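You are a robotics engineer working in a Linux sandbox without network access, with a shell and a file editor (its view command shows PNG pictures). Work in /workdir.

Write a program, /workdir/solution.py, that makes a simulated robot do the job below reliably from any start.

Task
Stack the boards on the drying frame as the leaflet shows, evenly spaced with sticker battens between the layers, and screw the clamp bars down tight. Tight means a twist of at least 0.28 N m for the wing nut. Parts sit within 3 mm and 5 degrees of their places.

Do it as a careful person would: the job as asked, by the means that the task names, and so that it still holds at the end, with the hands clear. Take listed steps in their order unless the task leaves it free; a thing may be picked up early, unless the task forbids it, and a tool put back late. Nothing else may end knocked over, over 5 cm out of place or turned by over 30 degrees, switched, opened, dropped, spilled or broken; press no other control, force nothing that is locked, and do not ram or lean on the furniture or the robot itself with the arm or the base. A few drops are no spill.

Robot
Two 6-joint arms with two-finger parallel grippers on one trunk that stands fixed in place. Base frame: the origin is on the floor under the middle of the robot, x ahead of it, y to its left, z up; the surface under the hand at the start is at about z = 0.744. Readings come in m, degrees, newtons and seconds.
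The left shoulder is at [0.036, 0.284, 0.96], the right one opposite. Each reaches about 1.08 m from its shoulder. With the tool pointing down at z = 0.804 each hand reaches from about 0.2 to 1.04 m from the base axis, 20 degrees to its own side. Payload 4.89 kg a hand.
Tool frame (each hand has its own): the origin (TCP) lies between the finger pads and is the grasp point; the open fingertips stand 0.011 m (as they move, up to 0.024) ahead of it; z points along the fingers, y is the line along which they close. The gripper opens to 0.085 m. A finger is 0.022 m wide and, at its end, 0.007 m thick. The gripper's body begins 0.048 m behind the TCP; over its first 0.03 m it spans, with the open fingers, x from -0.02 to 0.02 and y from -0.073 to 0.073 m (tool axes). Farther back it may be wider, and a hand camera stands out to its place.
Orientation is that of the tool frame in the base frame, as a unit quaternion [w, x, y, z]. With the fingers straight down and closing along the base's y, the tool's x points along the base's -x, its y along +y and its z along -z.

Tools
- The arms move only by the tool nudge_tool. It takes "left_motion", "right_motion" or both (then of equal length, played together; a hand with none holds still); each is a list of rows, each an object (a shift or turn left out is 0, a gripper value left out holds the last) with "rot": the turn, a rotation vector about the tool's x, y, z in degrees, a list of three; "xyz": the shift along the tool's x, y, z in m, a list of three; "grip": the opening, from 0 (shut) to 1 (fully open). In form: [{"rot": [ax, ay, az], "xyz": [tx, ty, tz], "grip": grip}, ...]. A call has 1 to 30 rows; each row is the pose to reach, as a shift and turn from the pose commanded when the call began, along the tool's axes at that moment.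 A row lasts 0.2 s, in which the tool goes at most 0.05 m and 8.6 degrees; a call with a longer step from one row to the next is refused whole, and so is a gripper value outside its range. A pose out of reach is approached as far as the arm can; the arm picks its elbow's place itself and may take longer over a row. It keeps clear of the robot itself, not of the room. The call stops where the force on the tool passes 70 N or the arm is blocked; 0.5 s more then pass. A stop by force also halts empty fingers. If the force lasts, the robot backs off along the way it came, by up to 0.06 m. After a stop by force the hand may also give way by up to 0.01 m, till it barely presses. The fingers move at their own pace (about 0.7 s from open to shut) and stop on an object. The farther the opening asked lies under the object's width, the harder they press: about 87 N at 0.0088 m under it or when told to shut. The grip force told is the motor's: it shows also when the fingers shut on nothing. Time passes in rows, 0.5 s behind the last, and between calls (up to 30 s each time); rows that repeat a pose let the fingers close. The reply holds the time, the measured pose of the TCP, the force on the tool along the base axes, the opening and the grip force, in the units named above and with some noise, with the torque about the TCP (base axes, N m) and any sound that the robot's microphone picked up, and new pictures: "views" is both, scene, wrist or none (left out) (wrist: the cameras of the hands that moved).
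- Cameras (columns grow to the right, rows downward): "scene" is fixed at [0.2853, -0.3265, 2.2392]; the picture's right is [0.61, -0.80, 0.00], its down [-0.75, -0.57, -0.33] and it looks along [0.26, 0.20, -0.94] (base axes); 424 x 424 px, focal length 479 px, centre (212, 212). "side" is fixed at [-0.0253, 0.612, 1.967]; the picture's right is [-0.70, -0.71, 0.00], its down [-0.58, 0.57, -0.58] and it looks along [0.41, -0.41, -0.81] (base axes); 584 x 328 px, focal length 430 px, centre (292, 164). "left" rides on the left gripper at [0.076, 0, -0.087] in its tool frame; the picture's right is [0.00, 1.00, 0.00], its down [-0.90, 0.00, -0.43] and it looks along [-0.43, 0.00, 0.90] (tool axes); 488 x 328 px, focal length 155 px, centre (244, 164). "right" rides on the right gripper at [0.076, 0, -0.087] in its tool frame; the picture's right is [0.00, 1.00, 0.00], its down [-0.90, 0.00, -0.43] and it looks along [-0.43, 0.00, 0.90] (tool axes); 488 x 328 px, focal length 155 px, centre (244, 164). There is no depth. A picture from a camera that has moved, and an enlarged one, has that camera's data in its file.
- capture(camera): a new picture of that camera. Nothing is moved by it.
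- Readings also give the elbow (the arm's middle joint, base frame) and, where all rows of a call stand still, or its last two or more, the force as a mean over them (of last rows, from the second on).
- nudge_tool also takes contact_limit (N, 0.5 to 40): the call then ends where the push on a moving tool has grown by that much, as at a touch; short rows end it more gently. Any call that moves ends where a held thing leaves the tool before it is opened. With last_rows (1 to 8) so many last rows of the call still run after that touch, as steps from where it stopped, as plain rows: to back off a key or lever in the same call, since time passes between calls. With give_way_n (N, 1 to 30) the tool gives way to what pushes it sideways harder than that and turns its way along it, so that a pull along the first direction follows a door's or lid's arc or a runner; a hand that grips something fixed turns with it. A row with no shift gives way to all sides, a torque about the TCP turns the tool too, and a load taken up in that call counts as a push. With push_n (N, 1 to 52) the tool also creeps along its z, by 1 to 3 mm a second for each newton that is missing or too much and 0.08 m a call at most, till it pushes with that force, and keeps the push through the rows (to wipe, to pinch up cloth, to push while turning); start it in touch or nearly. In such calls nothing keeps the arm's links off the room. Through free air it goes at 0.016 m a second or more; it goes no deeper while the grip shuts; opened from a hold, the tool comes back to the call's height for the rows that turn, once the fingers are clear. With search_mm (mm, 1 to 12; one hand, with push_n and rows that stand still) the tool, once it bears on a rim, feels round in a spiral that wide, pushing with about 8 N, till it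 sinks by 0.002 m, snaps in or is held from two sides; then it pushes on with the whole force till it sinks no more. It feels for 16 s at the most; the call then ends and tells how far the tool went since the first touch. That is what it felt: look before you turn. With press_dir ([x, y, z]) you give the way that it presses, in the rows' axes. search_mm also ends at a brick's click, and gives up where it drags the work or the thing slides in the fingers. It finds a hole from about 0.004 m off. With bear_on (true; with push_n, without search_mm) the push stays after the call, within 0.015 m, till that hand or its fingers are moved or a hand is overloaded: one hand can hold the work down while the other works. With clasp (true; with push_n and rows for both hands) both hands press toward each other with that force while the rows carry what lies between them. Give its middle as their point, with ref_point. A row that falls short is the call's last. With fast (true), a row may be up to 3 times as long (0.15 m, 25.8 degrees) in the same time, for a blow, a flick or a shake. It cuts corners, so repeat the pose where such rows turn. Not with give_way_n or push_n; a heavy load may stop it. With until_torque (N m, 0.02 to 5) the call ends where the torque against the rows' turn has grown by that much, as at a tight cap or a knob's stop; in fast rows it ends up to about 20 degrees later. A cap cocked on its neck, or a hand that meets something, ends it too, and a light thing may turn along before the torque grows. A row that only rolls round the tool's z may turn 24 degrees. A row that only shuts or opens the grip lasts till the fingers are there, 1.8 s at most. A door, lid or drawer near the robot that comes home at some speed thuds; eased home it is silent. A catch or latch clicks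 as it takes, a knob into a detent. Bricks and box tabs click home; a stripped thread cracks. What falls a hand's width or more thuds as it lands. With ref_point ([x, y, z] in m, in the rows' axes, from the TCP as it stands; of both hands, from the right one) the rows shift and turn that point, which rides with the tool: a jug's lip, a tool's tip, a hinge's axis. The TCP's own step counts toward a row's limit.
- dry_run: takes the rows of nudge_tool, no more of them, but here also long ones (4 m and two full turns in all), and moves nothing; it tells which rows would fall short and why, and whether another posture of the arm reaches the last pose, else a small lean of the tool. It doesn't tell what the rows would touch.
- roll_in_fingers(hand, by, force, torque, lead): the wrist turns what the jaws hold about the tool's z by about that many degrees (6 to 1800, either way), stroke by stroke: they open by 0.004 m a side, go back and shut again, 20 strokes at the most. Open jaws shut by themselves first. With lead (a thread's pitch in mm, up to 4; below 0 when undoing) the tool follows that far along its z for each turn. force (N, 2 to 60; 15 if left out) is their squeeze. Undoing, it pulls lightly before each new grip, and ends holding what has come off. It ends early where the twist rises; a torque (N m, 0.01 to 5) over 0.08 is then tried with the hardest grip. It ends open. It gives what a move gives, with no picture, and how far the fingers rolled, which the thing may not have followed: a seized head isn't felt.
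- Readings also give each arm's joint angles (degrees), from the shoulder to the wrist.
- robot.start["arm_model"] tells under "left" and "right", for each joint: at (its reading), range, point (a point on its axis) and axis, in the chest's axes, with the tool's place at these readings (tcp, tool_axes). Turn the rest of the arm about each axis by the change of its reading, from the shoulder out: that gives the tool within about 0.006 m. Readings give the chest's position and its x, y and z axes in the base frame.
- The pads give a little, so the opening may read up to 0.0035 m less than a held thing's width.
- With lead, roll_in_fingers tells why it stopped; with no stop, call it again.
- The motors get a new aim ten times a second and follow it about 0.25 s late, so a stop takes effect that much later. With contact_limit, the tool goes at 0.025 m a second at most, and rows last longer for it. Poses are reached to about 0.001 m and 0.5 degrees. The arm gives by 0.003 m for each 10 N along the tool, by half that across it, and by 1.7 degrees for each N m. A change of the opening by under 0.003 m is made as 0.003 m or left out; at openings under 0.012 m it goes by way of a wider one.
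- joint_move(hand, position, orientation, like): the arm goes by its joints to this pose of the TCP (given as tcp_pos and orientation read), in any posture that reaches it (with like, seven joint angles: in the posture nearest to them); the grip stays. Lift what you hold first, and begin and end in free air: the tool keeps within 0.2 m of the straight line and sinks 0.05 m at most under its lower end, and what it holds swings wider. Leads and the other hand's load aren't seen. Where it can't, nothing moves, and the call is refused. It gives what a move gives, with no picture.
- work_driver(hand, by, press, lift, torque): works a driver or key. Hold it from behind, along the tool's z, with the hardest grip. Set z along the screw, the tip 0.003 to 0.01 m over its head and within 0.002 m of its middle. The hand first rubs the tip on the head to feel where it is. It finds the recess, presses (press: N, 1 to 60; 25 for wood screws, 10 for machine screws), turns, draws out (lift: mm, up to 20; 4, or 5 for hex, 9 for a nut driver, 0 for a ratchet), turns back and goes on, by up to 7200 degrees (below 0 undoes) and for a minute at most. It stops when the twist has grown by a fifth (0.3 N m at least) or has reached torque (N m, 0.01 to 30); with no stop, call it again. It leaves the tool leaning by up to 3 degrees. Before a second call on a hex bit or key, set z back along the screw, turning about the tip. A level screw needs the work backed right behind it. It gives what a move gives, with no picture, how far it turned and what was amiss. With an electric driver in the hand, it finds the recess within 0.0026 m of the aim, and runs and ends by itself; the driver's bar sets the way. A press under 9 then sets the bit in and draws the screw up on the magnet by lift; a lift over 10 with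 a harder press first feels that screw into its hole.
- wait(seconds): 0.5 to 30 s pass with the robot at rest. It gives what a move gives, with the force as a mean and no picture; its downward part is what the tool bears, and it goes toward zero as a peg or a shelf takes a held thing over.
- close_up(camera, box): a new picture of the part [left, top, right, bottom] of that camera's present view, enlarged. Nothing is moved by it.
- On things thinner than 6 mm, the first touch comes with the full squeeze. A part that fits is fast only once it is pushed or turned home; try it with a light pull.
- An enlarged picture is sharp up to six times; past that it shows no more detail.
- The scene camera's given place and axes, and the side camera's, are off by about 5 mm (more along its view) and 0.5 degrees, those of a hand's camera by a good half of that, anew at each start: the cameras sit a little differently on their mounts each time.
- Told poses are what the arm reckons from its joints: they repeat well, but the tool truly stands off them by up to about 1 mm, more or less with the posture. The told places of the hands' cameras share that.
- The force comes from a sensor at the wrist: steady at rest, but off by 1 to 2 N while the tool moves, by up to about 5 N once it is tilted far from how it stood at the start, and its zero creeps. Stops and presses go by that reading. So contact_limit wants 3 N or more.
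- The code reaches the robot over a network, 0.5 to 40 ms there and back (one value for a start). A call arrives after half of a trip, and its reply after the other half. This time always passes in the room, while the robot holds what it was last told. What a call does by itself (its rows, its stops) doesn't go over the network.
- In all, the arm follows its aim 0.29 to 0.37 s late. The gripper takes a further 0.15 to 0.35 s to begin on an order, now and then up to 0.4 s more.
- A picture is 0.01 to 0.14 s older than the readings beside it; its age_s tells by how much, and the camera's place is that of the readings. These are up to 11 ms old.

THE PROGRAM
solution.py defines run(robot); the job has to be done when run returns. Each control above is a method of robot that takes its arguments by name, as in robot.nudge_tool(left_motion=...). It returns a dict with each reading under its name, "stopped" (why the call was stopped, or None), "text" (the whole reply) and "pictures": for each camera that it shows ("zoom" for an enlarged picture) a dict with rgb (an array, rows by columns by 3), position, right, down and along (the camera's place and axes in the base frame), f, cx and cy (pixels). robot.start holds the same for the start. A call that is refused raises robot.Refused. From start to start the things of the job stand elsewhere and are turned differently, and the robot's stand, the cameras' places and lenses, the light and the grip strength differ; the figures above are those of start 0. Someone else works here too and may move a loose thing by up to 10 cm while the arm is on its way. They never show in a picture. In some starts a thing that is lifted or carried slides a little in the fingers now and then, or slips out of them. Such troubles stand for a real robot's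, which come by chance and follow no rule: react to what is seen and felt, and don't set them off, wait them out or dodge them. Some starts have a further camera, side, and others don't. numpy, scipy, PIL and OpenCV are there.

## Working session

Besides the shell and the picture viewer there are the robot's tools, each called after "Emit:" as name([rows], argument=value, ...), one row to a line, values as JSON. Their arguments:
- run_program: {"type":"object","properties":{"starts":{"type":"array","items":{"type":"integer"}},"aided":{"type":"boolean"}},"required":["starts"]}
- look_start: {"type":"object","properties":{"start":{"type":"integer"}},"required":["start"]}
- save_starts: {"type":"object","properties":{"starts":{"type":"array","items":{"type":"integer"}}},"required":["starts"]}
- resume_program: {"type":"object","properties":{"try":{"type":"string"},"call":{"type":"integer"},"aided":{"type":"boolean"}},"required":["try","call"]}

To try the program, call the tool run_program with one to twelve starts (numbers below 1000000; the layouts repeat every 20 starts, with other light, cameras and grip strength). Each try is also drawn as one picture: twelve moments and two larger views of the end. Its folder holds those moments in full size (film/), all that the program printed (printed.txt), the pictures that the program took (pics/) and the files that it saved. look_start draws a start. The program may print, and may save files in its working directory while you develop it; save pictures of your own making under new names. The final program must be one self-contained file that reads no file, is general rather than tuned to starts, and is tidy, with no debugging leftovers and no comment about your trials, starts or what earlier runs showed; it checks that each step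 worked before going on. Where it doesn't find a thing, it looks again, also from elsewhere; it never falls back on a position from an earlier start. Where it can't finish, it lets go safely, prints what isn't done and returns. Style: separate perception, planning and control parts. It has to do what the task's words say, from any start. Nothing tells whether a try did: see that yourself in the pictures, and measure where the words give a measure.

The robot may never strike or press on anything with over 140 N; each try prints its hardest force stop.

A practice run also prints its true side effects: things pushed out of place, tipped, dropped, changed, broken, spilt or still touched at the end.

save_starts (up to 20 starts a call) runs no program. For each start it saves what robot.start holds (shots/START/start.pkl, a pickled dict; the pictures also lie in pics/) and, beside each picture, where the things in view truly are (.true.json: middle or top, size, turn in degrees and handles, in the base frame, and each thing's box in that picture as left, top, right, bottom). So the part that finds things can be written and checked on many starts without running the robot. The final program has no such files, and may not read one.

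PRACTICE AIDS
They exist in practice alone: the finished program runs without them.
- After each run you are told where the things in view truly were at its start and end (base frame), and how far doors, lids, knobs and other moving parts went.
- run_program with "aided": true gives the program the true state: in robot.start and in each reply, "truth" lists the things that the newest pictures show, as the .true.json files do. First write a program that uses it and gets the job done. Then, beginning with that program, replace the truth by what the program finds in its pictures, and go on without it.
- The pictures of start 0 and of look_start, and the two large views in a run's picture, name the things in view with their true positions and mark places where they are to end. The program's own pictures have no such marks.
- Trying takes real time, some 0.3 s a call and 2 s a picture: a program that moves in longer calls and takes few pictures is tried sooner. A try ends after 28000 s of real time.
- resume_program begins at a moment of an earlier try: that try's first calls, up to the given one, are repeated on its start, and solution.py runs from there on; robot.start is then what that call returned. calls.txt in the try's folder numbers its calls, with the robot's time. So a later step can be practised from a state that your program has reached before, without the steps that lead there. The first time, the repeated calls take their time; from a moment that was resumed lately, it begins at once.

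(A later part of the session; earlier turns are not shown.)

```bash
cd /workdir; cat runs/018_start2/out.txt | cut -c1-330 | sed 's/\[[-0-9. ]*\]deg \[/[/'
```

```text
[3 724s]   nut [0.8, 0.61] True [ 0.4508 -0.0177  0.7396] 0.97 [0.1 0.1 0. ]mm [0.   0.   0.14]deg
[5 724s]   grasp 0.01 right [ 0.     -0.      0.0302] [-0.  0. -1.] 0.055799999999999995 room 0.0122 roll 30
[7 728s]   still there 0.94 0.9 [ 0.1 -0.2  0.4]mm [0. 0. 0.]deg
[12 736s]   load 0.93 1.0 [0.3 0.6 0.7]mm [ 0.32 -0.58  0.06]deg gap 0.042
[15 741s]   load 0.97 1.0 [-0.3 -0.  -0.1]mm [ 0.27 -0.26  0.24]deg gap 0.042
[16 741s]   frame 0.9 [0.2 0.1 0. ]mm [0.   0.   0.19]deg
[19 749s]   load 1.0 1.0 [ 0.2 -0.1  0.4]mm [-0.18  0.04 -0.09]deg gap 0.042
[20 749s] PIC right [0.7699945167309978, -0.1349890044578845, 0.8995797434386882] load [-0.0003  0.0004  0.0297]
[25 755s] touch 0 -2.4 [-2.4 -0.  -0.7]mm [-0.4092  0.6653 -2.2   ]
[30 761s] touch 0 -1.6 [-2.2  0.1 -0.9]mm [-0.551   0.3826 -2.    ]
[34 766s] touch 0 -0.8 [-1.2 -0.  -1.9]mm [-0.6214  0.5948 -2.1   ]
[39 772s] touch 0 0 [-0.1 -1.1 -0.6]mm [-0.7775  0.2132 -1.5   ]
[43 776s] touch 0 0.8 [ 0.9 -0.2 -0.3]mm [-0.5367  0.4816 -1.6   ]
[48 782s] touch 0 1.6 [ 1.  -0.3 -1.4]mm [-0.6785  0.1989 -1.9   ]
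[53 788s] touch 0 2.4 [ 2.6  0.8 -0.8]mm [-0.4806  0.1704 -1.9   ]
[58 794s] touch 1 -2.4 [ 0.1 -2.4 -2.2]mm [-0.2122 -0.0704 -2.    ]
[62 799s] touch 1 -1.6 [ 0.3 -2.  -2.2]mm [-0.5234 -0.1265 -1.9   ]
[66 804s] touch 1 -0.8 [ 0.2 -1.  -2.2]mm [-0.7775  0.2132 -1.6   ]
[71 810s] touch 1 0 [ 0.2 -0.7 -1.5]mm [-1.004   0.0438 -1.4   ]
[76 815s] touch 1 0.8 [0.4 0.5 0.1]mm [-0.7775  0.2132 -1.8   ]
[81 821s] touch 1 1.6 [ 0.5  1.5 -0.7]mm [-1.1734  0.2704 -1.2   ]
[86 827s] touch 1 2.4 [-0.8  1.8 -0.6]mm [-1.103   0.0581 -1.7   ]
[88 828s]   load 0.97 0.94 [ 0.3 -0.4  0.4]mm [-0.34 -0.14 -0.21]deg gap 0.042
[90 835s]     ~ the right tool went since the first touch: [-0.0017, -0.0001, -0.0029] | stopped in row 2 (right hand): it sank and bears again, or is held from two sides; the commanded pose is now the measured one
[90 835s] search (0.0025, 0) [0.9 0.4 2.5]mm [-0.2265 -0.1694 -2.2   ]
[91 835s]   load 0.99 1.0 [-0.2  0.2 -0.3]mm [-0.54 -0.21 -0.05]deg gap 0.042
[93 836s]   load 0.99 1.0 [0.2 0.  0.2]mm [0.16 0.17 0.37]deg gap 0.042
[95 843s]     ~ the right tool went since the first touch: [0.0009, 0.0017, -0.0027] | stopped in row 2 (right hand): it sank and bears again, or is held from two sides; the commanded pose is now the measured one
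[95 843s] search (0, 0.0025) [1.  1.  2.4]mm [-0.4112 -0.749  -2.4   ]
[96 843s]   load 0.99 1.0 [ 0.2 -0.2 -0.3]mm [ 0.59  0.3  -0.41]deg gap 0.042
[99 850s]   load 0.99 1.0 [-0.5  0.6 -0.2]mm [-0.38  0.02 -0.42]deg gap 0.042
[100 850s]   frame 0.77 [-0.1 -0.1  0. ]mm [ 0.    0.   -0.18]deg
[102 854s]   load 0.99 0.98 [-0.1 -0.2  0.2]mm [-0.28  0.2   0.31]deg gap 0.042
[103 854s] PIC right [0.5597481378330299, -0.13126837448735512, 0.8995797434386882] load [-0.0002  0.0004  0.0297]
[108 860s] touch 0 -2.4 [-2.2  0.3 -1.8]mm [-0.7106 -0.1581 -2.    ]
[113 866s] touch 0 -1.6 [-1.8 -0.5 -2.5]mm [-0.8164 -0.252  -2.1   ]
[118 872s] touch 0 -0.8 [-0.9 -0.1 -2.2]mm [-0.9923  0.1591 -2.2   ]
[123 878s] touch 0 0 [-0.8  0.1 -1.7]mm [-1.2098 -0.1285 -1.7   ]
[128 884s] touch 0 0.8 [ 1.1 -0.  -1.3]mm [-0.7166 -0.2579 -2.    ]
[133 890s] touch 0 1.6 [ 1.4 -0.2 -1.2]mm [-0.6049 -0.0642 -1.5   ]
[138 896s] touch 0 2.4 [ 2.3  0.8 -2. ]mm [-1.0279 -0.4398 -2.1   ]
[143 901s] touch 1 -2.4 [ 0.4 -2.4 -2. ]mm [-1.1099 -0.1344 -1.8   ]
[148 907s] touch 1 -1.6 [-1.  -2.  -1.8]mm [-1.4213 -0.3162 -1.9   ]
[153 913s] touch 1 -0.8 [ 0.3 -0.4 -0.5]mm [-0.8984  0.0534 -2.    ]
[158 919s] touch 1 0 [-0.2  0.6 -0.9]mm [-0.7047 -0.0583 -1.7   ]
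[163 925s] touch 1 0.8 [-0.6  1.5 -1.4]mm [-0.9982  0.0593 -2.1   ]
[168 931s] touch 1 1.6 [-0.5  1.6 -0.5]mm [-0.9982  0.0593 -1.7   ]
[173 936s] touch 1 2.4 [-0.4  2.7 -1.3]mm [-1.1979  0.0712 -1.9   ]
[175 938s]   load 0.98 0.96 [ 0.1 -0.3  0.3]mm [0.22 0.04 0.32]deg gap 0.042
[177 956s]     ~ the right tool went since the first touch: [-0.0032, -0.0013, -0.0001]
[177 956s] search (0.0025, 0) [-1.7  1.8  2.7]mm [  0.0207  -4.7095 -14.1   ]
[178 956s]   load 1.0 1.0 [ 0.5 -0.1 -0.2]mm [-0.32 -0.16 -0.03]deg gap 0.042
[180 958s]   load 0.98 1.0 [ 0.2 -0.2 -0.1]mm [-0.21 -0.11 -0.17]deg gap 0.042
[182 968s]     ~ the right tool went since the first touch: [0.0013, -0.0003, -0.0001] | stopped in row 2 (right hand): it sank and bears again, or is held from two sides; the commanded pose is now the measured one
[182 968s] search (0, 0.0025) [0.8 4.1 2.1]mm [-0.8401 -0.6513 -2.7   ]
[183 968s]   load 0.98 0.99 [ 0.1  0.2 -0.3]mm [ 0.1  -0.41 -0.33]deg gap 0.042
[185 970s]   put down [ 0.5596 -0.2851  0.7396] [ 0.0006 -0.0262 -0.9997] -118
[187 974s]   load 0.99 1.0 [-0.   0.2  0. ]mm [ 0.36 -0.25 -0.19]deg gap 0.042
[189 978s]   down 0.0012 [-1.2 -0.8  5.6]
[195 984s]   nut [0.69, 0.58] True [ 0.5595 -0.2846  0.7396] 0.98 [ 0.1 -0.   0. ]mm [ 0.    0.   -0.06]deg
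[197 984s]   grasp 0.0 right [0.     0.     0.0302] [-0. -0. -1.] 0.055799999999999995 room 0.025 roll -119
[199 987s]   still there 0.93 0.91 [-0.4  0.1  0.3]mm [0. 0. 0.]deg
[203 994s]   load 0.93 0.97 [-0.6  0.7  0.9]mm [-0.03 -0.9  -0.09]deg gap 0.042
[206 999s]   load 0.97 0.98 [-0.  -0.3 -0.1]mm [0.14 0.1  0.12]deg gap 0.042
[207 999s]   frame 0.84 [-2.2  1.   0. ]mm [0.   0.   0.32]deg
[209 1004s]   load 0.99 1.0 [ 0.  -0.3  0.2]mm [-0.02 -0.03 -0.11]deg gap 0.042
[210 1004s] PIC right [0.7723772311523476, 0.08296331437438088, 0.8995797434386882] load [0.0005 0.0001 0.0298]
[213 1008s] touch 0 -2.4 [-2.3  0.  -2.4]mm [-1.1377  0.2751 -2.2   ]
[218 1014s] touch 0 -1.6 [-1.4  0.2 -2.2]mm [-1.3142  0.0541 -2.2   ]
[223 1020s] touch 0 -0.8 [-0.4  0.3 -2.4]mm [-1.2593  0.4627 -2.1   ]
[228 1026s] touch 0 0 [ 0.4  0.3 -2.9]mm [-1.0932 -0.1224 -2.4   ]
[233 1032s] touch 0 0.8 [ 0.5  0.3 -2.8]mm [-1.016   0.0875 -2.5   ]
[238 1038s] touch 0 1.6 [ 1.4  0.3 -2.2]mm [-1.2482  0.3633 -2.1   ]
[242 1042s] touch 0 2.4 [ 2.4  0.6 -2.5]mm [-1.2482  0.3633 -2.1   ]
[247 1048s] touch 1 -2.4 [-0.1 -3.2 -2. ]mm [-1.0049 -0.0119 -2.1   ]
[252 1054s] touch 1 -1.6 [ 0.7 -1.3 -1.7]mm [-1.5455 -0.5756 -2.3   ]
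[257 1060s] touch 1 -0.8 [-0.1 -1.  -2.4]mm [-0.9938 -0.1113 -1.9   ]
[260 1064s] touch 1 0 [ 0.3  0.  -2.2]mm [-1.016   0.0875 -2.8   ]
[265 1070s] touch 1 0.8 [-0.6  0.  -2.5]mm [-1.1925 -0.1335 -1.9   ]
[270 1075s] touch 1 1.6 [ 0.   2.4 -2.9]mm [-1.4247  0.1423 -2.2   ]
[273 1079s] touch 1 2.4 [ 0.   2.3 -1.8]mm [-1.1925 -0.1335 -1.6   ]
[275 1081s]   load 1.0 1.0 [ 0.2 -0.1 -0.2]mm [-0.37 -0.47  0.03]deg gap 0.042
[277 1087s]     ~ the right tool went since the first touch: [-0.0011, -0.0012, -0.0016] | stopped in row 2 (right hand): it sank and bears again, or is held from two sides; the commanded pose is now the measured one
[277 1087s] search (0.0025, 0) [1.2 0.7 1.1]mm [-1.4024 -0.0564 -2.    ]
[278 1087s]   load 1.0 1.0 [ 1.2 -0.   0.1]mm [ 0.12 -3.84  0.13]deg gap 0.042
[280 1088s]   load 1.0 0.99 [-0.2  0.1 -0. ]mm [-0.03 -0.03 -0.02]deg gap 0.042
[282 1097s]     ~ the right tool went since the first touch: [0.0005, 0.0029, -0.0028] | stopped in row 2 (right hand): it sank and bears again, or is held from two sides; the commanded pose is now the measured one
[282 1097s] search (0, 0.0025) [ 0.5 -0.1  2.1]mm [-1.7562  0.4071 -2.8   ]
[283 1097s]   load 0.99 1.0 [-0.8  0.1  0.1]mm [0.4  3.85 0.22]deg gap 0.042
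[286 1102s]   load 1.0 1.0 [-0.1  0.   0.4]mm [-0.12  0.17 -0.22]deg gap 0.042
[287 1102s]   frame 0.91 [ 0.2 -0.3  0. ]mm [0.   0.   0.22]deg
[289 1104s]   load 0.98 0.99 [-0.2 -0.1 -0.1]mm [-0.55  0.29 -0.4 ]deg gap 0.042
[290 1104s] PIC right [0.5622928318541016, 0.08572712440956179, 0.8995797434386882] load [0.0005 0.0001 0.0296]
[295 1111s] touch 0 -2.4 [-1.9 -0.1 -1.9]mm [-0.8943 -0.5388 -2.2   ]
[300 1117s] touch 0 -1.6 [-2.2 -0.1 -2.2]mm [-1.3066 -0.5411 -2.3   ]
[305 1122s] touch 0 -0.8 [ 0.1 -0.5 -2.2]mm [-1.5027 -0.1785 -2.3   ]
[310 1128s] touch 0 0 [-0.4  0.2 -1.3]mm [-1.4058 -0.1536 -2.3   ]
[315 1134s] touch 0 0.8 [ 0.7  0.4 -1.2]mm [-0.9439 -0.345  -2.7   ]
[320 1140s] touch 0 1.6 [ 1.9 -0.  -1.8]mm [-1.2121 -0.104  -2.    ]
[325 1146s] touch 0 2.4 [ 2.7  1.1 -2.4]mm [-1.6716 -0.325  -2.2   ]
[330 1152s] touch 1 -2.4 [-0.6 -1.9 -1.8]mm [-1.381  -0.2505 -2.3   ]
[335 1158s] touch 1 -1.6 [-0.5 -2.1 -2.6]mm [-1.1873 -0.2009 -2.6   ]
[340 1163s] touch 1 -0.8 [ 0.1 -1.  -2.5]mm [-1.1128 -0.4915 -2.3   ]
[345 1169s] touch 1 0 [ 0.  -0.2 -2.8]mm [-1.4307 -0.0568 -2.6   ]
[350 1175s] touch 1 0.8 [ 0.7  1.  -2.4]mm [-1.4307 -0.0568 -2.3   ]
[355 1181s] touch 1 1.6 [ 0.4  1.9 -1.8]mm [-1.3586  0.0649 -2.5   ]
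[360 1187s] touch 1 2.4 [ 0.2  2.7 -2.9]mm [-1.6492 -0.0095 -2.4   ]
[362 1188s]   load 0.97 0.98 [ 0.4  0.1 -0.1]mm [ 0.02 -0.24  0.23]deg gap 0.042
[364 1196s]     ~ the right tool went since the first touch: [-0.0014, 0.0013, -0.0009] | stopped in row 2 (right hand): it sank and bears again, or is held from two sides; the commanded pose is now the measured one
[364 1196s] search (0.0025, 0) [ 0.7 -1.5  2.3]mm [-0.8742  0.189  -3.2   ]
[365 1196s]   load 0.98 1.0 [-0.3  0.1  0.1]mm [ 0.31 -0.08  0.02]deg gap 0.042
[367 1197s]   load 1.0 1.0 [ 0.2 -0.5 -0.2]mm [-0.13 -0.04 -0.06]deg gap 0.042
[369 1206s]     ~ the right tool went since the first touch: [-0.0003, 0.0034, -0.0029] | stopped in row 2 (right hand): it sank and bears again, or is held from two sides; the commanded pose is now the measured one
[369 1206s] search (0, 0.0025) [ 0.4 -0.6  2.4]mm [-1.5051  0.2338 -3.    ]
[370 1206s]   load 0.99 1.0 [-0.4  0.7  0.2]mm [-0.12  0.08  0.24]deg gap 0.042
[372 1208s]   put down [0.5628 0.2367 0.7396] [ 0.0137 -0.0159 -0.9998] -106
[374 1211s]   load 1.0 1.0 [ 0.7  0.1 -0.3]mm [0.94 0.01 0.43]deg gap 0.042
[376 1215s]   down 0.0007 [-1.  -0.1  5. ]
[378 1217s] END real 496 cpu 3
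```

```bash
cd /workdir && wc -l src/* dev/* && cat src/a_head.py src/b_geom.py src/c_models.py
```

```text
    16 src/a_head.py
   161 src/b_geom.py
   172 src/c_models.py
   170 src/d_see.py
   276 src/e_find.py
   288 src/f_plan.py
   220 src/g_control.py
   214 src/h_scout.py
   254 src/i_job.py
    61 dev/base0.py
    32 dev/base1.py
     2 dev/build.sh
     9 dev/calls.py
    34 dev/col.py
    40 dev/debug.py
    18 dev/e1.py
    22 dev/e2.py
    31 dev/e3.py
    29 dev/e4.py
    30 dev/e5.py
    26 dev/e6.py
    15 dev/e7.py
     4 dev/ed.py
    24 dev/m1.py
     5 dev/m2.py
    30 dev/m3.py
    35 dev/m4.py
    17 dev/m5.py
    81 dev/meas.py
    14 dev/mont.py
    39 dev/off.py
    14 dev/pic.py
    27 dev/r1.py
    41 dev/replay.py
    18 dev/resume.py
    13 dev/t1.py
    24 dev/t2.py
    20 dev/t2b.py
     8 dev/t3.py
    15 dev/t4.py
    17 dev/t5.py
    18 dev/t6.py
  2584 total
"""Build the drying stack: boards, sticker battens, clamp bars and wing nuts.

The file has five parts: geometry and models, perception, planning, control, and the job itself.
Lengths are in metres and angles in degrees; a pose is a 4 x 4 matrix.
"""
import copy
import itertools
from dataclasses import dataclass
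from functools import lru_cache

import cv2
import numpy as np
from scipy import ndimage
from scipy.spatial.distance import cdist
from scipy.spatial.transform import Rotation


# ======================================================================================
# Geometry
# ======================================================================================

UP = np.array([0.0, 0.0, 1.0])


def make_pose(position=(0, 0, 0), axes=None):
    pose = np.eye(4)
    pose[:3, 3] = position
    if axes is not None:
        pose[:3, :3] = axes
    return pose


def shift(x=0.0, y=0.0, z=0.0):
    return make_pose((x, y, z))


def turn(x=0.0, y=0.0, z=0.0):
    """The pose that turns by a rotation vector."""
    return make_pose(axes=cv2.Rodrigues(np.radians([x, y, z]))[0])


def step_pose(step):
    """The pose for three shifts and three turns."""
    return shift(*step[:3]) @ turn(*step[3:])


def turn_about(point, rotation):
    return shift(*point) @ turn(*rotation) @ shift(*-point)


def inverse(pose):
    return make_pose(-pose[:3, :3].T @ pose[:3, 3], pose[:3, :3].T)


def apply(pose, points):
    return np.asarray(points) @ pose[:3, :3].T + pose[:3, 3]


def rotation_vector(pose):
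    return np.degrees(Rotation.from_matrix(pose[:3, :3]).as_rotvec())


def heading(vector):
    return np.degrees(np.arctan2(vector[1], vector[0]))


def wrap(angle, period=360.0):
    return (angle + period / 2) % period - period / 2


def unit(vector):
    return vector / np.maximum(np.linalg.norm(vector, axis=-1, keepdims=True), 1e-12)


def angle_between(a, b):
    return np.degrees(np.arccos(np.clip(unit(a) @ unit(b), -1, 1)))


def swing_between(a, b):
    """The rotation vector that takes one direction to another."""
    return angle_between(a, b) * unit(np.cross(a, b))


def flat_distance(a, b):
    """The distance of two poses, seen from above."""
    return np.linalg.norm(a[:2, 3] - b[:2, 3])


def circle(radius, centre=(0, 0), count=24):
    angles = np.arange(count) * 2 * np.pi / count
    return np.c_[np.cos(angles), np.sin(angles)] * radius + centre


class Prism:
    """A convex outline (anticlockwise), drawn out along z and then posed."""

    def __init__(self, outline, bottom, top, pose=np.eye(4), round_wall=False):
        outline = np.asarray(outline, float)
        count = len(outline)
        low = apply(pose, np.c_[outline, np.full(count, bottom)])
        high = apply(pose, np.c_[outline, np.full(count, top)])
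        axis = pose[:3, 2]
        walls = unit(np.cross(np.roll(low, -1, 0) - low, axis))
        self.corners = np.vstack([low, high])
        self.normals = np.vstack([walls, -axis, axis])
        self.offsets = np.r_[(walls * low).sum(1), -axis @ low[0], axis @ high[0]]
        self.edges = []  # start, end, the normals of both faces, seen only as an outline
        for i in range(count):
            after = (i + 1) % count
            self.edges += [(low[i], low[after], walls[i], -axis, False),
                           (high[i], high[after], walls[i], axis, False),
                           (low[i], high[i], walls[i - 1], walls[i], round_wall)]

    def clearance(self, points):
        """A lower bound for each point's distance; negative inside."""
        return (points @ self.normals.T - self.offsets).max(1)

    def hides(self, points, eye, margin):
        """Which points have the prism, grown by the margin, between them and the eye."""
        outside = points @ self.normals.T - self.offsets - margin
        slope = (eye - points) @ self.normals.T
        slope = np.where(np.abs(slope) < 1e-12, 1e-12, slope)
        crossing = -outside / slope
        enter = np.where(slope < 0, crossing, 0).max(1)
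        leave = np.where(slope > 0, crossing, 1).min(1)
        return enter < leave


def block(x, y, z, pose=np.eye(4)):
    """A box, from its three (low, high) spans."""
    return Prism([(x[0], y[0]), (x[1], y[0]), (x[1], y[1]), (x[0], y[1])], *z, pose)


def cylinder(radius, z, centre=(0, 0), pose=np.eye(4), count=24):
    return Prism(circle(radius, centre, count), *z, pose, round_wall=True)


def span(size, middle=0.0):
    return middle - size / 2, middle + size / 2


def hole_rim(radius, centre, z, normal):
    """The edges of a round hole in a level face."""
    ring = np.c_[circle(radius, centre), np.full(24, z)]
    return [(a, b, normal, normal, False) for a, b in zip(ring, np.roll(ring, -1, 0))]


class Shape:
    """A rigid thing made of prisms, with points spread along its edges."""

    def __init__(self, prisms, rims=(), spacing=0.005):
        self.prisms = prisms
        self.corners = np.vstack([prism.corners for prism in prisms])
        rows = []
        for start, end, face_a, face_b, outline in itertools.chain(rims, *(p.edges for p in prisms)):
            length = np.linalg.norm(end - start)
            count = int(max(1, length / spacing, min(16, 2.5 * length / spacing)))
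            for share in (np.arange(count) + 0.5) / count:
                rows.append(np.r_[start + share * (end - start), (end - start) / length, face_a, face_b, outline])
        rows = np.array(rows)
        self.points, self.tangents, self.face_a, self.face_b = np.split(rows[:, :12], 4, axis=1)
        self.outline_only = rows[:, 12] > 0

    def clearance(self, points):
        return np.min([prism.clearance(points) for prism in self.prisms], axis=0)

    def hides(self, points, eye, margin):
        return np.any([prism.hides(points, eye, margin) for prism in self.prisms], axis=0)

    def edges_seen_from(self, eye):
        """The indices of the edge points that show from a place in the shape's own frame."""
        rays = unit(eye - self.points)
        facing_a, facing_b = (rays * self.face_a).sum(1), (rays * self.face_b).sum(1)
        plain = np.maximum(facing_a, facing_b) > 0.3  # the edges of a face that is only grazed run together
        index = np.flatnonzero(np.where(self.outline_only, facing_a * facing_b < 0, plain))
        return index[~self.hides(self.points[index], eye, -1e-4)]



# ======================================================================================
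# Models
# ======================================================================================

ROD_X, ROD_Y, ROD_TOP = 0.110, 0.105, 0.160  # in the frame's axes: x along the boards, z from the table
RODS = [(x, y) for x in (-ROD_X, ROD_X) for y in (-ROD_Y, ROD_Y)]
STRIP_Y, STRIP_WIDTH, STRIP_TOP = 0.080, 0.040, 0.010
BEARER_TOP = 0.046
BOARD_PITCH = 0.062
BOSS_RADIUS, BOSS_HEIGHT = 0.009, 0.011
WING = np.array([(7.3, 2.5), (11, 2.5), (20.9, 11.8), (20.9, 18.9), (18.1, 21.7), (12.1, 20.8), (6.1, 11)]) / 1000
THREAD_PITCH = 0.00125
FULL_GAP = 0.085
ROUGH_TABLE_HEIGHT = 0.744


@dataclass(frozen=True, eq=False)
class Kind:
    """A sort of part. Its origin is the middle of its underside; its length runs along x, its width along y."""
    name: str
    length: float
    width: float
    height: float
    shape: Shape
    wood: str = ""


@dataclass(eq=False)
class Body:
    shape: Shape
    pose: np.ndarray
    kind: Kind = None

    @property
    def position(self):
        return self.pose[:3, 3]

    @property
    def middle(self):
        return apply(self.pose, (0, 0, self.kind.height / 2))

    @property
    def corners(self):
        return apply(self.pose, self.shape.corners)

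    @property
    def points(self):
        return apply(self.pose, self.shape.points)

    def carried_by(self, pose):
        """This body, given in the axes of something that has that pose."""
        return self.at(pose @ self.pose)

    def at(self, pose):
        return Body(self.shape, pose, self.kind)

    def clearance(self, points):
        return self.shape.clearance(apply(inverse(self.pose), points))

    def hides(self, points, eye, margin):
        back = inverse(self.pose)
        return self.shape.hides(apply(back, points), apply(back, eye), margin)


def part(kind, pose):
    return Body(kind.shape, pose, kind)


def timber_kind(name, wood, length, width, height, holes=()):
    rims = [edge for x in holes for edge in hole_rim(0.005, (x, 0), height, UP)]
    return Kind(name, length, width, height, Shape([block(span(length), span(width), (0, height))], rims), wood)


def nut_kind():
    wings = [Prism(WING, -0.0016, 0.0016, turn(z=side) @ turn(x=90)) for side in (-90, 90)]
    rims = hole_rim(0.0042, (0, 0), BOSS_HEIGHT, UP) + hole_rim(0.0042, (0, 0), 0, -UP)
    shape = Shape([cylinder(BOSS_RADIUS, (0, BOSS_HEIGHT))] + wings, rims, spacing=0.004)
    return Kind("wing nut", 2 * BOSS_RADIUS, 2 * WING[:, 0].max(), WING[:, 1].max(), shape)


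def frame_shape():
    prisms = [block(span(0.30), span(STRIP_WIDTH, y), (0, STRIP_TOP)) for y in (-STRIP_Y, STRIP_Y)]
    prisms += [block(span(0.04, x), span(0.25), (STRIP_TOP, BEARER_TOP)) for x in (-ROD_X, ROD_X)]
    for rod in RODS:
        prisms += [cylinder(0.004, (BEARER_TOP, ROD_TOP - 0.002), rod, count=12),
                   cylinder(0.003, (ROD_TOP - 0.002, ROD_TOP), rod, count=12)]
    return Shape(prisms)


def fingertip(gap):
    """How far the fingertips stand ahead of the TCP at an opening."""
    return np.sqrt(0.0572 ** 2 - (gap / 2 - 0.005) ** 2) - 0.0327


@lru_cache(maxsize=64)
def jaws_shape(gap):
    tip, pad = fingertip(gap), gap / 2
    finger = [(pad, tip - 0.045), (pad + 0.033, tip - 0.045), (pad + 0.013, tip - 0.005), (pad, tip - 0.005)]
    links = [(0.005, -0.082), (0.069, -0.082), (pad + 0.033, tip - 0.045), (pad, tip - 0.045)]
    prisms = [block(span(0.04), span(0.05), (-0.082, -0.05))]
    for side in (turn(z=-90) @ turn(x=90), turn(z=90) @ turn(x=90)):
        prisms += [block((pad, pad + 0.008), (tip - 0.038, tip), span(0.022), side),
                   Prism(finger, -0.009, 0.009, side), Prism(links, -0.02, 0.02, side)]
    return Shape(prisms, spacing=0.008)


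DARK, ORANGE, PALE = (timber_kind(f"{wood} board", wood, 0.30, 0.042, 0.018) for wood in ("dark", "orange", "pale"))
BATTEN = timber_kind("sticker batten", "pale", 0.25, 0.024, 0.014, holes=(-ROD_Y, ROD_Y))
BAR = timber_kind("clamp bar", "dark", 0.25, 0.032, 0.022, holes=(-ROD_Y, ROD_Y))
BOARDS = (DARK, ORANGE, PALE)
NUT = nut_kind()
FRAME = frame_shape()
HOUSING = Shape([block((-0.054, 0.038), span(0.076), (-0.15, -0.084)),  # the gripper's motor and the hand camera
                 block((0.066, 0.099), span(0.028), (-0.125, -0.085))], spacing=0.008)


def leaflet_slots():
    """The parts in the leaflet's order, posed in the frame's axes."""
    slots, height = [], BEARER_TOP
    for kind in (DARK, BATTEN, ORANGE, BATTEN, PALE, BAR):
        if kind in BOARDS:
            slots += [part(kind, shift(0, y, height)) for y in (0, BOARD_PITCH, -BOARD_PITCH)]
        else:
            slots += [part(kind, shift(x, 0, height) @ turn(z=90)) for x in (-ROD_X, ROD_X)]
        height += kind.height
    return slots + [part(NUT, shift(*rod, height)) for rod in RODS]


SLOTS = leaflet_slots()


class Bench:
    """What is known of the work: the frame, the part in each filled slot (in the frame's axes), the loose parts."""

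    def __init__(self):
        self.frame, self.table = None, ROUGH_TABLE_HEIGHT
        self.filled, self.loose = {}, []
        self.strays = []  # parts that fell or lie out of place, each where it was last seen
        self.outline = None  # round the piece of the table that has been seen to bear things
        self.misses = []  # the tool poses of picks that failed

    @property
    def stack(self):
        return [self.frame] + [body.carried_by(self.frame.pose) for body in self.filled.values()]

    @property
    def open_slots(self):
        return [slot for slot in SLOTS if slot not in self.filled]

    @property
    def ceiling(self):
        return self.table + ROD_TOP + 0.03

    def target(self, slot):
        return slot.carried_by(self.frame.pose)

    def neighbours(self, body):
        return self.stack + [other for other in self.loose
                             if other is not body and flat_distance(other.pose, body.pose) < 0.45]

    def forget(self, body):
        self.loose = [other for other in self.loose if other is not body]
        self.strays = [other for other in self.strays if other is not body]

    def misses_on(self, body):
        return sum(body.clearance(apply(pose, [(0, 0, 0.015)]))[0] < 0.01 for pose in self.misses)

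    def margin_of(self, body):
        """How far a body stays inside the outline."""
        return min(cv2.pointPolygonTest(self.outline, corner[:2].tolist(), True) for corner in body.corners[:8])
```

```bash
cd /workdir && cat src/d_see.py
```

```text
# ======================================================================================
# Perception: fitting models to the edges in pictures
# ======================================================================================

class View:
    """A picture with its camera's pose, and the bodies that screen parts of it."""

    def __init__(self, picture, correction=np.eye(4), screens=()):
        self.image = cv2.GaussianBlur(picture["rgb"].astype(np.float32), (0, 0), 0.8)
        left, _, right = np.linalg.svd(np.c_[picture["right"], picture["down"], picture["along"]])
        self.pose = make_pose(picture["position"], left @ right) @ correction
        self.focal = picture["f"]
        self.centre = np.array([picture["cx"], picture["cy"]]) - 0.5
        self.size = np.array(self.image.shape[1::-1])
        self.screens = list(screens)

    @property
    def eye(self):
        return self.pose[:3, 3]

    def project(self, points):
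        seen = apply(inverse(self.pose), points)
        return seen[:, :2] / np.maximum(seen[:, 2:], 1e-3) * self.focal + self.centre

    def shows(self, points, others=()):
        pixels = self.project(points)
        shown = ((pixels > 3) & (pixels < self.size - 4)).all(1)
        for body, margin in [(screen, 0.003) for screen in self.screens] + [(other, -0.0007) for other in others]:
            shown[shown] = ~body.hides(points[shown], self.eye, margin)
        return shown

    def sample(self, pixels):
        """The colours at a two-dimensional array of pixels."""
        pixels = np.clip(pixels, -1, self.size).astype(np.float32)
        return cv2.remap(self.image, pixels, None, cv2.INTER_CUBIC, borderMode=cv2.BORDER_REPLICATE)

    def corrected(self, correction):
        view = copy.copy(self)
        view.pose = self.pose @ correction
        return view


class EdgeTrace:
    """The picture's contrast across a body's visible edges, and how the edges move with the unknowns.

    The twelve unknowns are a step of the body and a step of the camera, each in units of its freedom.
    """
    STEP = 0.5

    def __init__(self, view, body, others, freedom, spread):
        index = body.shape.edges_seen_from(apply(inverse(body.pose), view.eye))
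        index = index[view.shows(apply(body.pose, body.shape.points[index]), others)]
        self.count = len(index)
        if not self.count:
            return
        to_camera = inverse(view.pose) @ body.pose
        self.points = body.shape.points[index]
        self.crosswise = np.abs(body.shape.tangents[index, 1]) > 0.9
        seen = apply(to_camera, self.points)
        pixels = view.project(apply(body.pose, self.points))
        along = unit(view.project(apply(body.pose, self.points + 1e-4 * body.shape.tangents[index])) - pixels)
        across = along[:, ::-1] * (-1, 1)
        self.pixels_per_metre = view.focal / seen[:, 2]
        pull = np.c_[across, -(across * seen[:, :2]).sum(1) / seen[:, 2]] * self.pixels_per_metre[:, None]
        own = pull @ to_camera[:3, :3]
        self.slopes = freedom * np.c_[own, np.radians(np.cross(self.points, own)),
                                      -pull, -np.radians(np.cross(seen, pull))]
        self.reach = int(np.clip(2.5 * spread * np.percentile(np.linalg.norm(self.slopes, axis=1), 85), 2, 60))
        offsets = np.arange(-self.reach - 2, self.reach + 2.1, self.STEP)
        lines = pixels[:, None] + offsets[:, None] * across[:, None]
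        colours = np.mean([view.sample(lines + aside * along[:, None]) for aside in (-1.5, 0, 1.5)], axis=0)
        before, after = colours[:, :-4], colours[:, 4:]
        self.contrast = np.linalg.norm(after - before, axis=2) / (np.linalg.norm(after + before, axis=2) / 2 + 40)
        self.offsets = offsets[2:-2]

    def merits(self, steps, slack):
        """How much contrast the edges would lie on after each step; slack is a share of the reach."""
        merit = self.contrast / (self.contrast + 0.1)
        merit = ndimage.gaussian_filter1d(merit, slack * self.reach / self.STEP, axis=1, mode="constant")
        merit[:, [0, -1]] = 0
        columns = np.rint((steps @ self.slopes.T - self.offsets[0]) / self.STEP).astype(int)
        return merit[np.arange(self.count), np.clip(columns, 0, len(self.offsets) - 1)].sum(1)

    def nearest_edges(self):
        """For each point the offset of the likeliest edge in pixels, and its distinctness from 0 to 1."""
        before, here, after = self.contrast[:, :-2], self.contrast[:, 1:-1], self.contrast[:, 2:]
        offsets = self.offsets[1:-1]
        appeal = np.sqrt(here) * np.exp(-(offsets / self.reach) ** 2) * ((here >= before) & (here > after))
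        best = np.arange(self.count), appeal.argmax(1)
        bend = np.minimum(before[best] - 2 * here[best] + after[best], -1e-9)
        between = np.clip((before[best] - after[best]) / (2 * bend), -1, 1)
        distinct = np.clip((here[best] - 0.015) / 0.04, 0, 1) * (appeal[best] > 0)
        return offsets[best[1]] + self.STEP * between, distinct


@dataclass
class Fit:
    body: Body
    correction: np.ndarray
    support: float = 0.0  # the share of the visible edges that the pictures bear out
    end_support: float = 0.0  # the same for the edges that run along the body's width


def fit_edges(views, body, freedom, others=(), camera_freedom=np.zeros(6), search=True):
    """Moves a body, and the camera if that is free, till its edges lie on those in the pictures.

    A freedom holds the likely errors along and about the body's (or the camera's) own axes.
    """
    freedom = np.r_[freedom, camera_freedom]
    total, correction = np.zeros(12), np.eye(4)
    for stage, spread in enumerate((1.0, 0.3, 0.15, 0.05)):
        traces = [EdgeTrace(view.corrected(correction), body, others, freedom, spread) for view in views]
        traces = [trace for trace in traces if trace.count]
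        if sum(trace.count for trace in traces) < 15:
            return Fit(body, correction)
        if stage == 0 and search:
            step = searched_step(traces)
        else:
            step, borne_out = solved_step(traces, total)
        total += step
        body = body.at(body.pose @ step_pose((step * freedom)[:6]))
        correction = correction @ step_pose((step * freedom)[6:])
    ends = borne_out[np.hstack([trace.crosswise for trace in traces])]
    return Fit(body, correction, borne_out.mean(), ends.mean() if len(ends) > 5 else 1.0)


def searched_step(traces):
    scatter = np.random.default_rng(0).normal(size=(2500, 12)) * np.any(traces[0].slopes, axis=0)
    best = scatter[0] = np.zeros(12)
    for spread in (1.0, 0.35, 0.12):
        steps = best + spread * scatter
        merits = sum(trace.merits(steps, 0.06 * spread) for trace in traces)
        best = steps[np.argmax(merits * np.exp(-0.005 * (steps ** 2).sum(1)))]
    return best


def solved_step(traces, total):
    slopes = np.vstack([trace.slopes for trace in traces])
    offsets, distinct = np.hstack([trace.nearest_edges() for trace in traces])
    leeway = np.hstack([0.5 + 0.0002 * trace.pixels_per_metre for trace in traces])
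    reach = np.hstack([np.full(trace.count, trace.reach) for trace in traces])
    step = np.zeros(12)
    for _ in range(8):
        weights = distinct / (1 + ((offsets - slopes @ step) / np.maximum(0.7 * leeway, reach / 5)) ** 2)
        step = np.linalg.solve(slopes.T @ (slopes * weights[:, None]) + np.eye(12),
                               slopes.T @ (weights * offsets) - total)
    return step, distinct * (np.abs(offsets - slopes @ step) < 1.6 * leeway)


def freedom_of(level=0.0, height=0.0, yaw=0.0, tilt=0.0):
    return np.array([level, level, height, tilt, tilt, yaw])


def calibrate_camera(views, frame):
    """The frame's pose and a hand camera's mounting error, from views of the frame from several sides."""
    singles = [fit_edges([view], frame, freedom_of(0.008, 0.007, 1.0)).body for view in views]
    singles = [fit_edges([view], body, freedom_of(0.002, 0.004, 0.5, 0.3)).body for view, body in zip(views, singles)]
    rows = np.vstack([np.c_[np.eye(3), -view.pose[:3, :3]] for view in views] + [0.05 * np.eye(6)[3:]])
    places = np.hstack([body.position for body in singles] + [np.zeros(3)])
    solution = np.linalg.lstsq(rows, places, rcond=None)[0]
    yaw = heading(np.median([body.pose[:3, 0] for body in singles], axis=0))
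    fit = Fit(frame.at(shift(*solution[:3]) @ turn(z=yaw)), shift(*solution[3:]))
    for _ in range(2):
        before = fit.correction
        fit = fit_edges([view.corrected(before) for view in views], fit.body, freedom_of(0.001, 0.002, 0.3),
                        camera_freedom=freedom_of(0.001, 0.002, 0.3, 0.3), search=False)
        fit.correction = before @ fit.correction
    return fit
```

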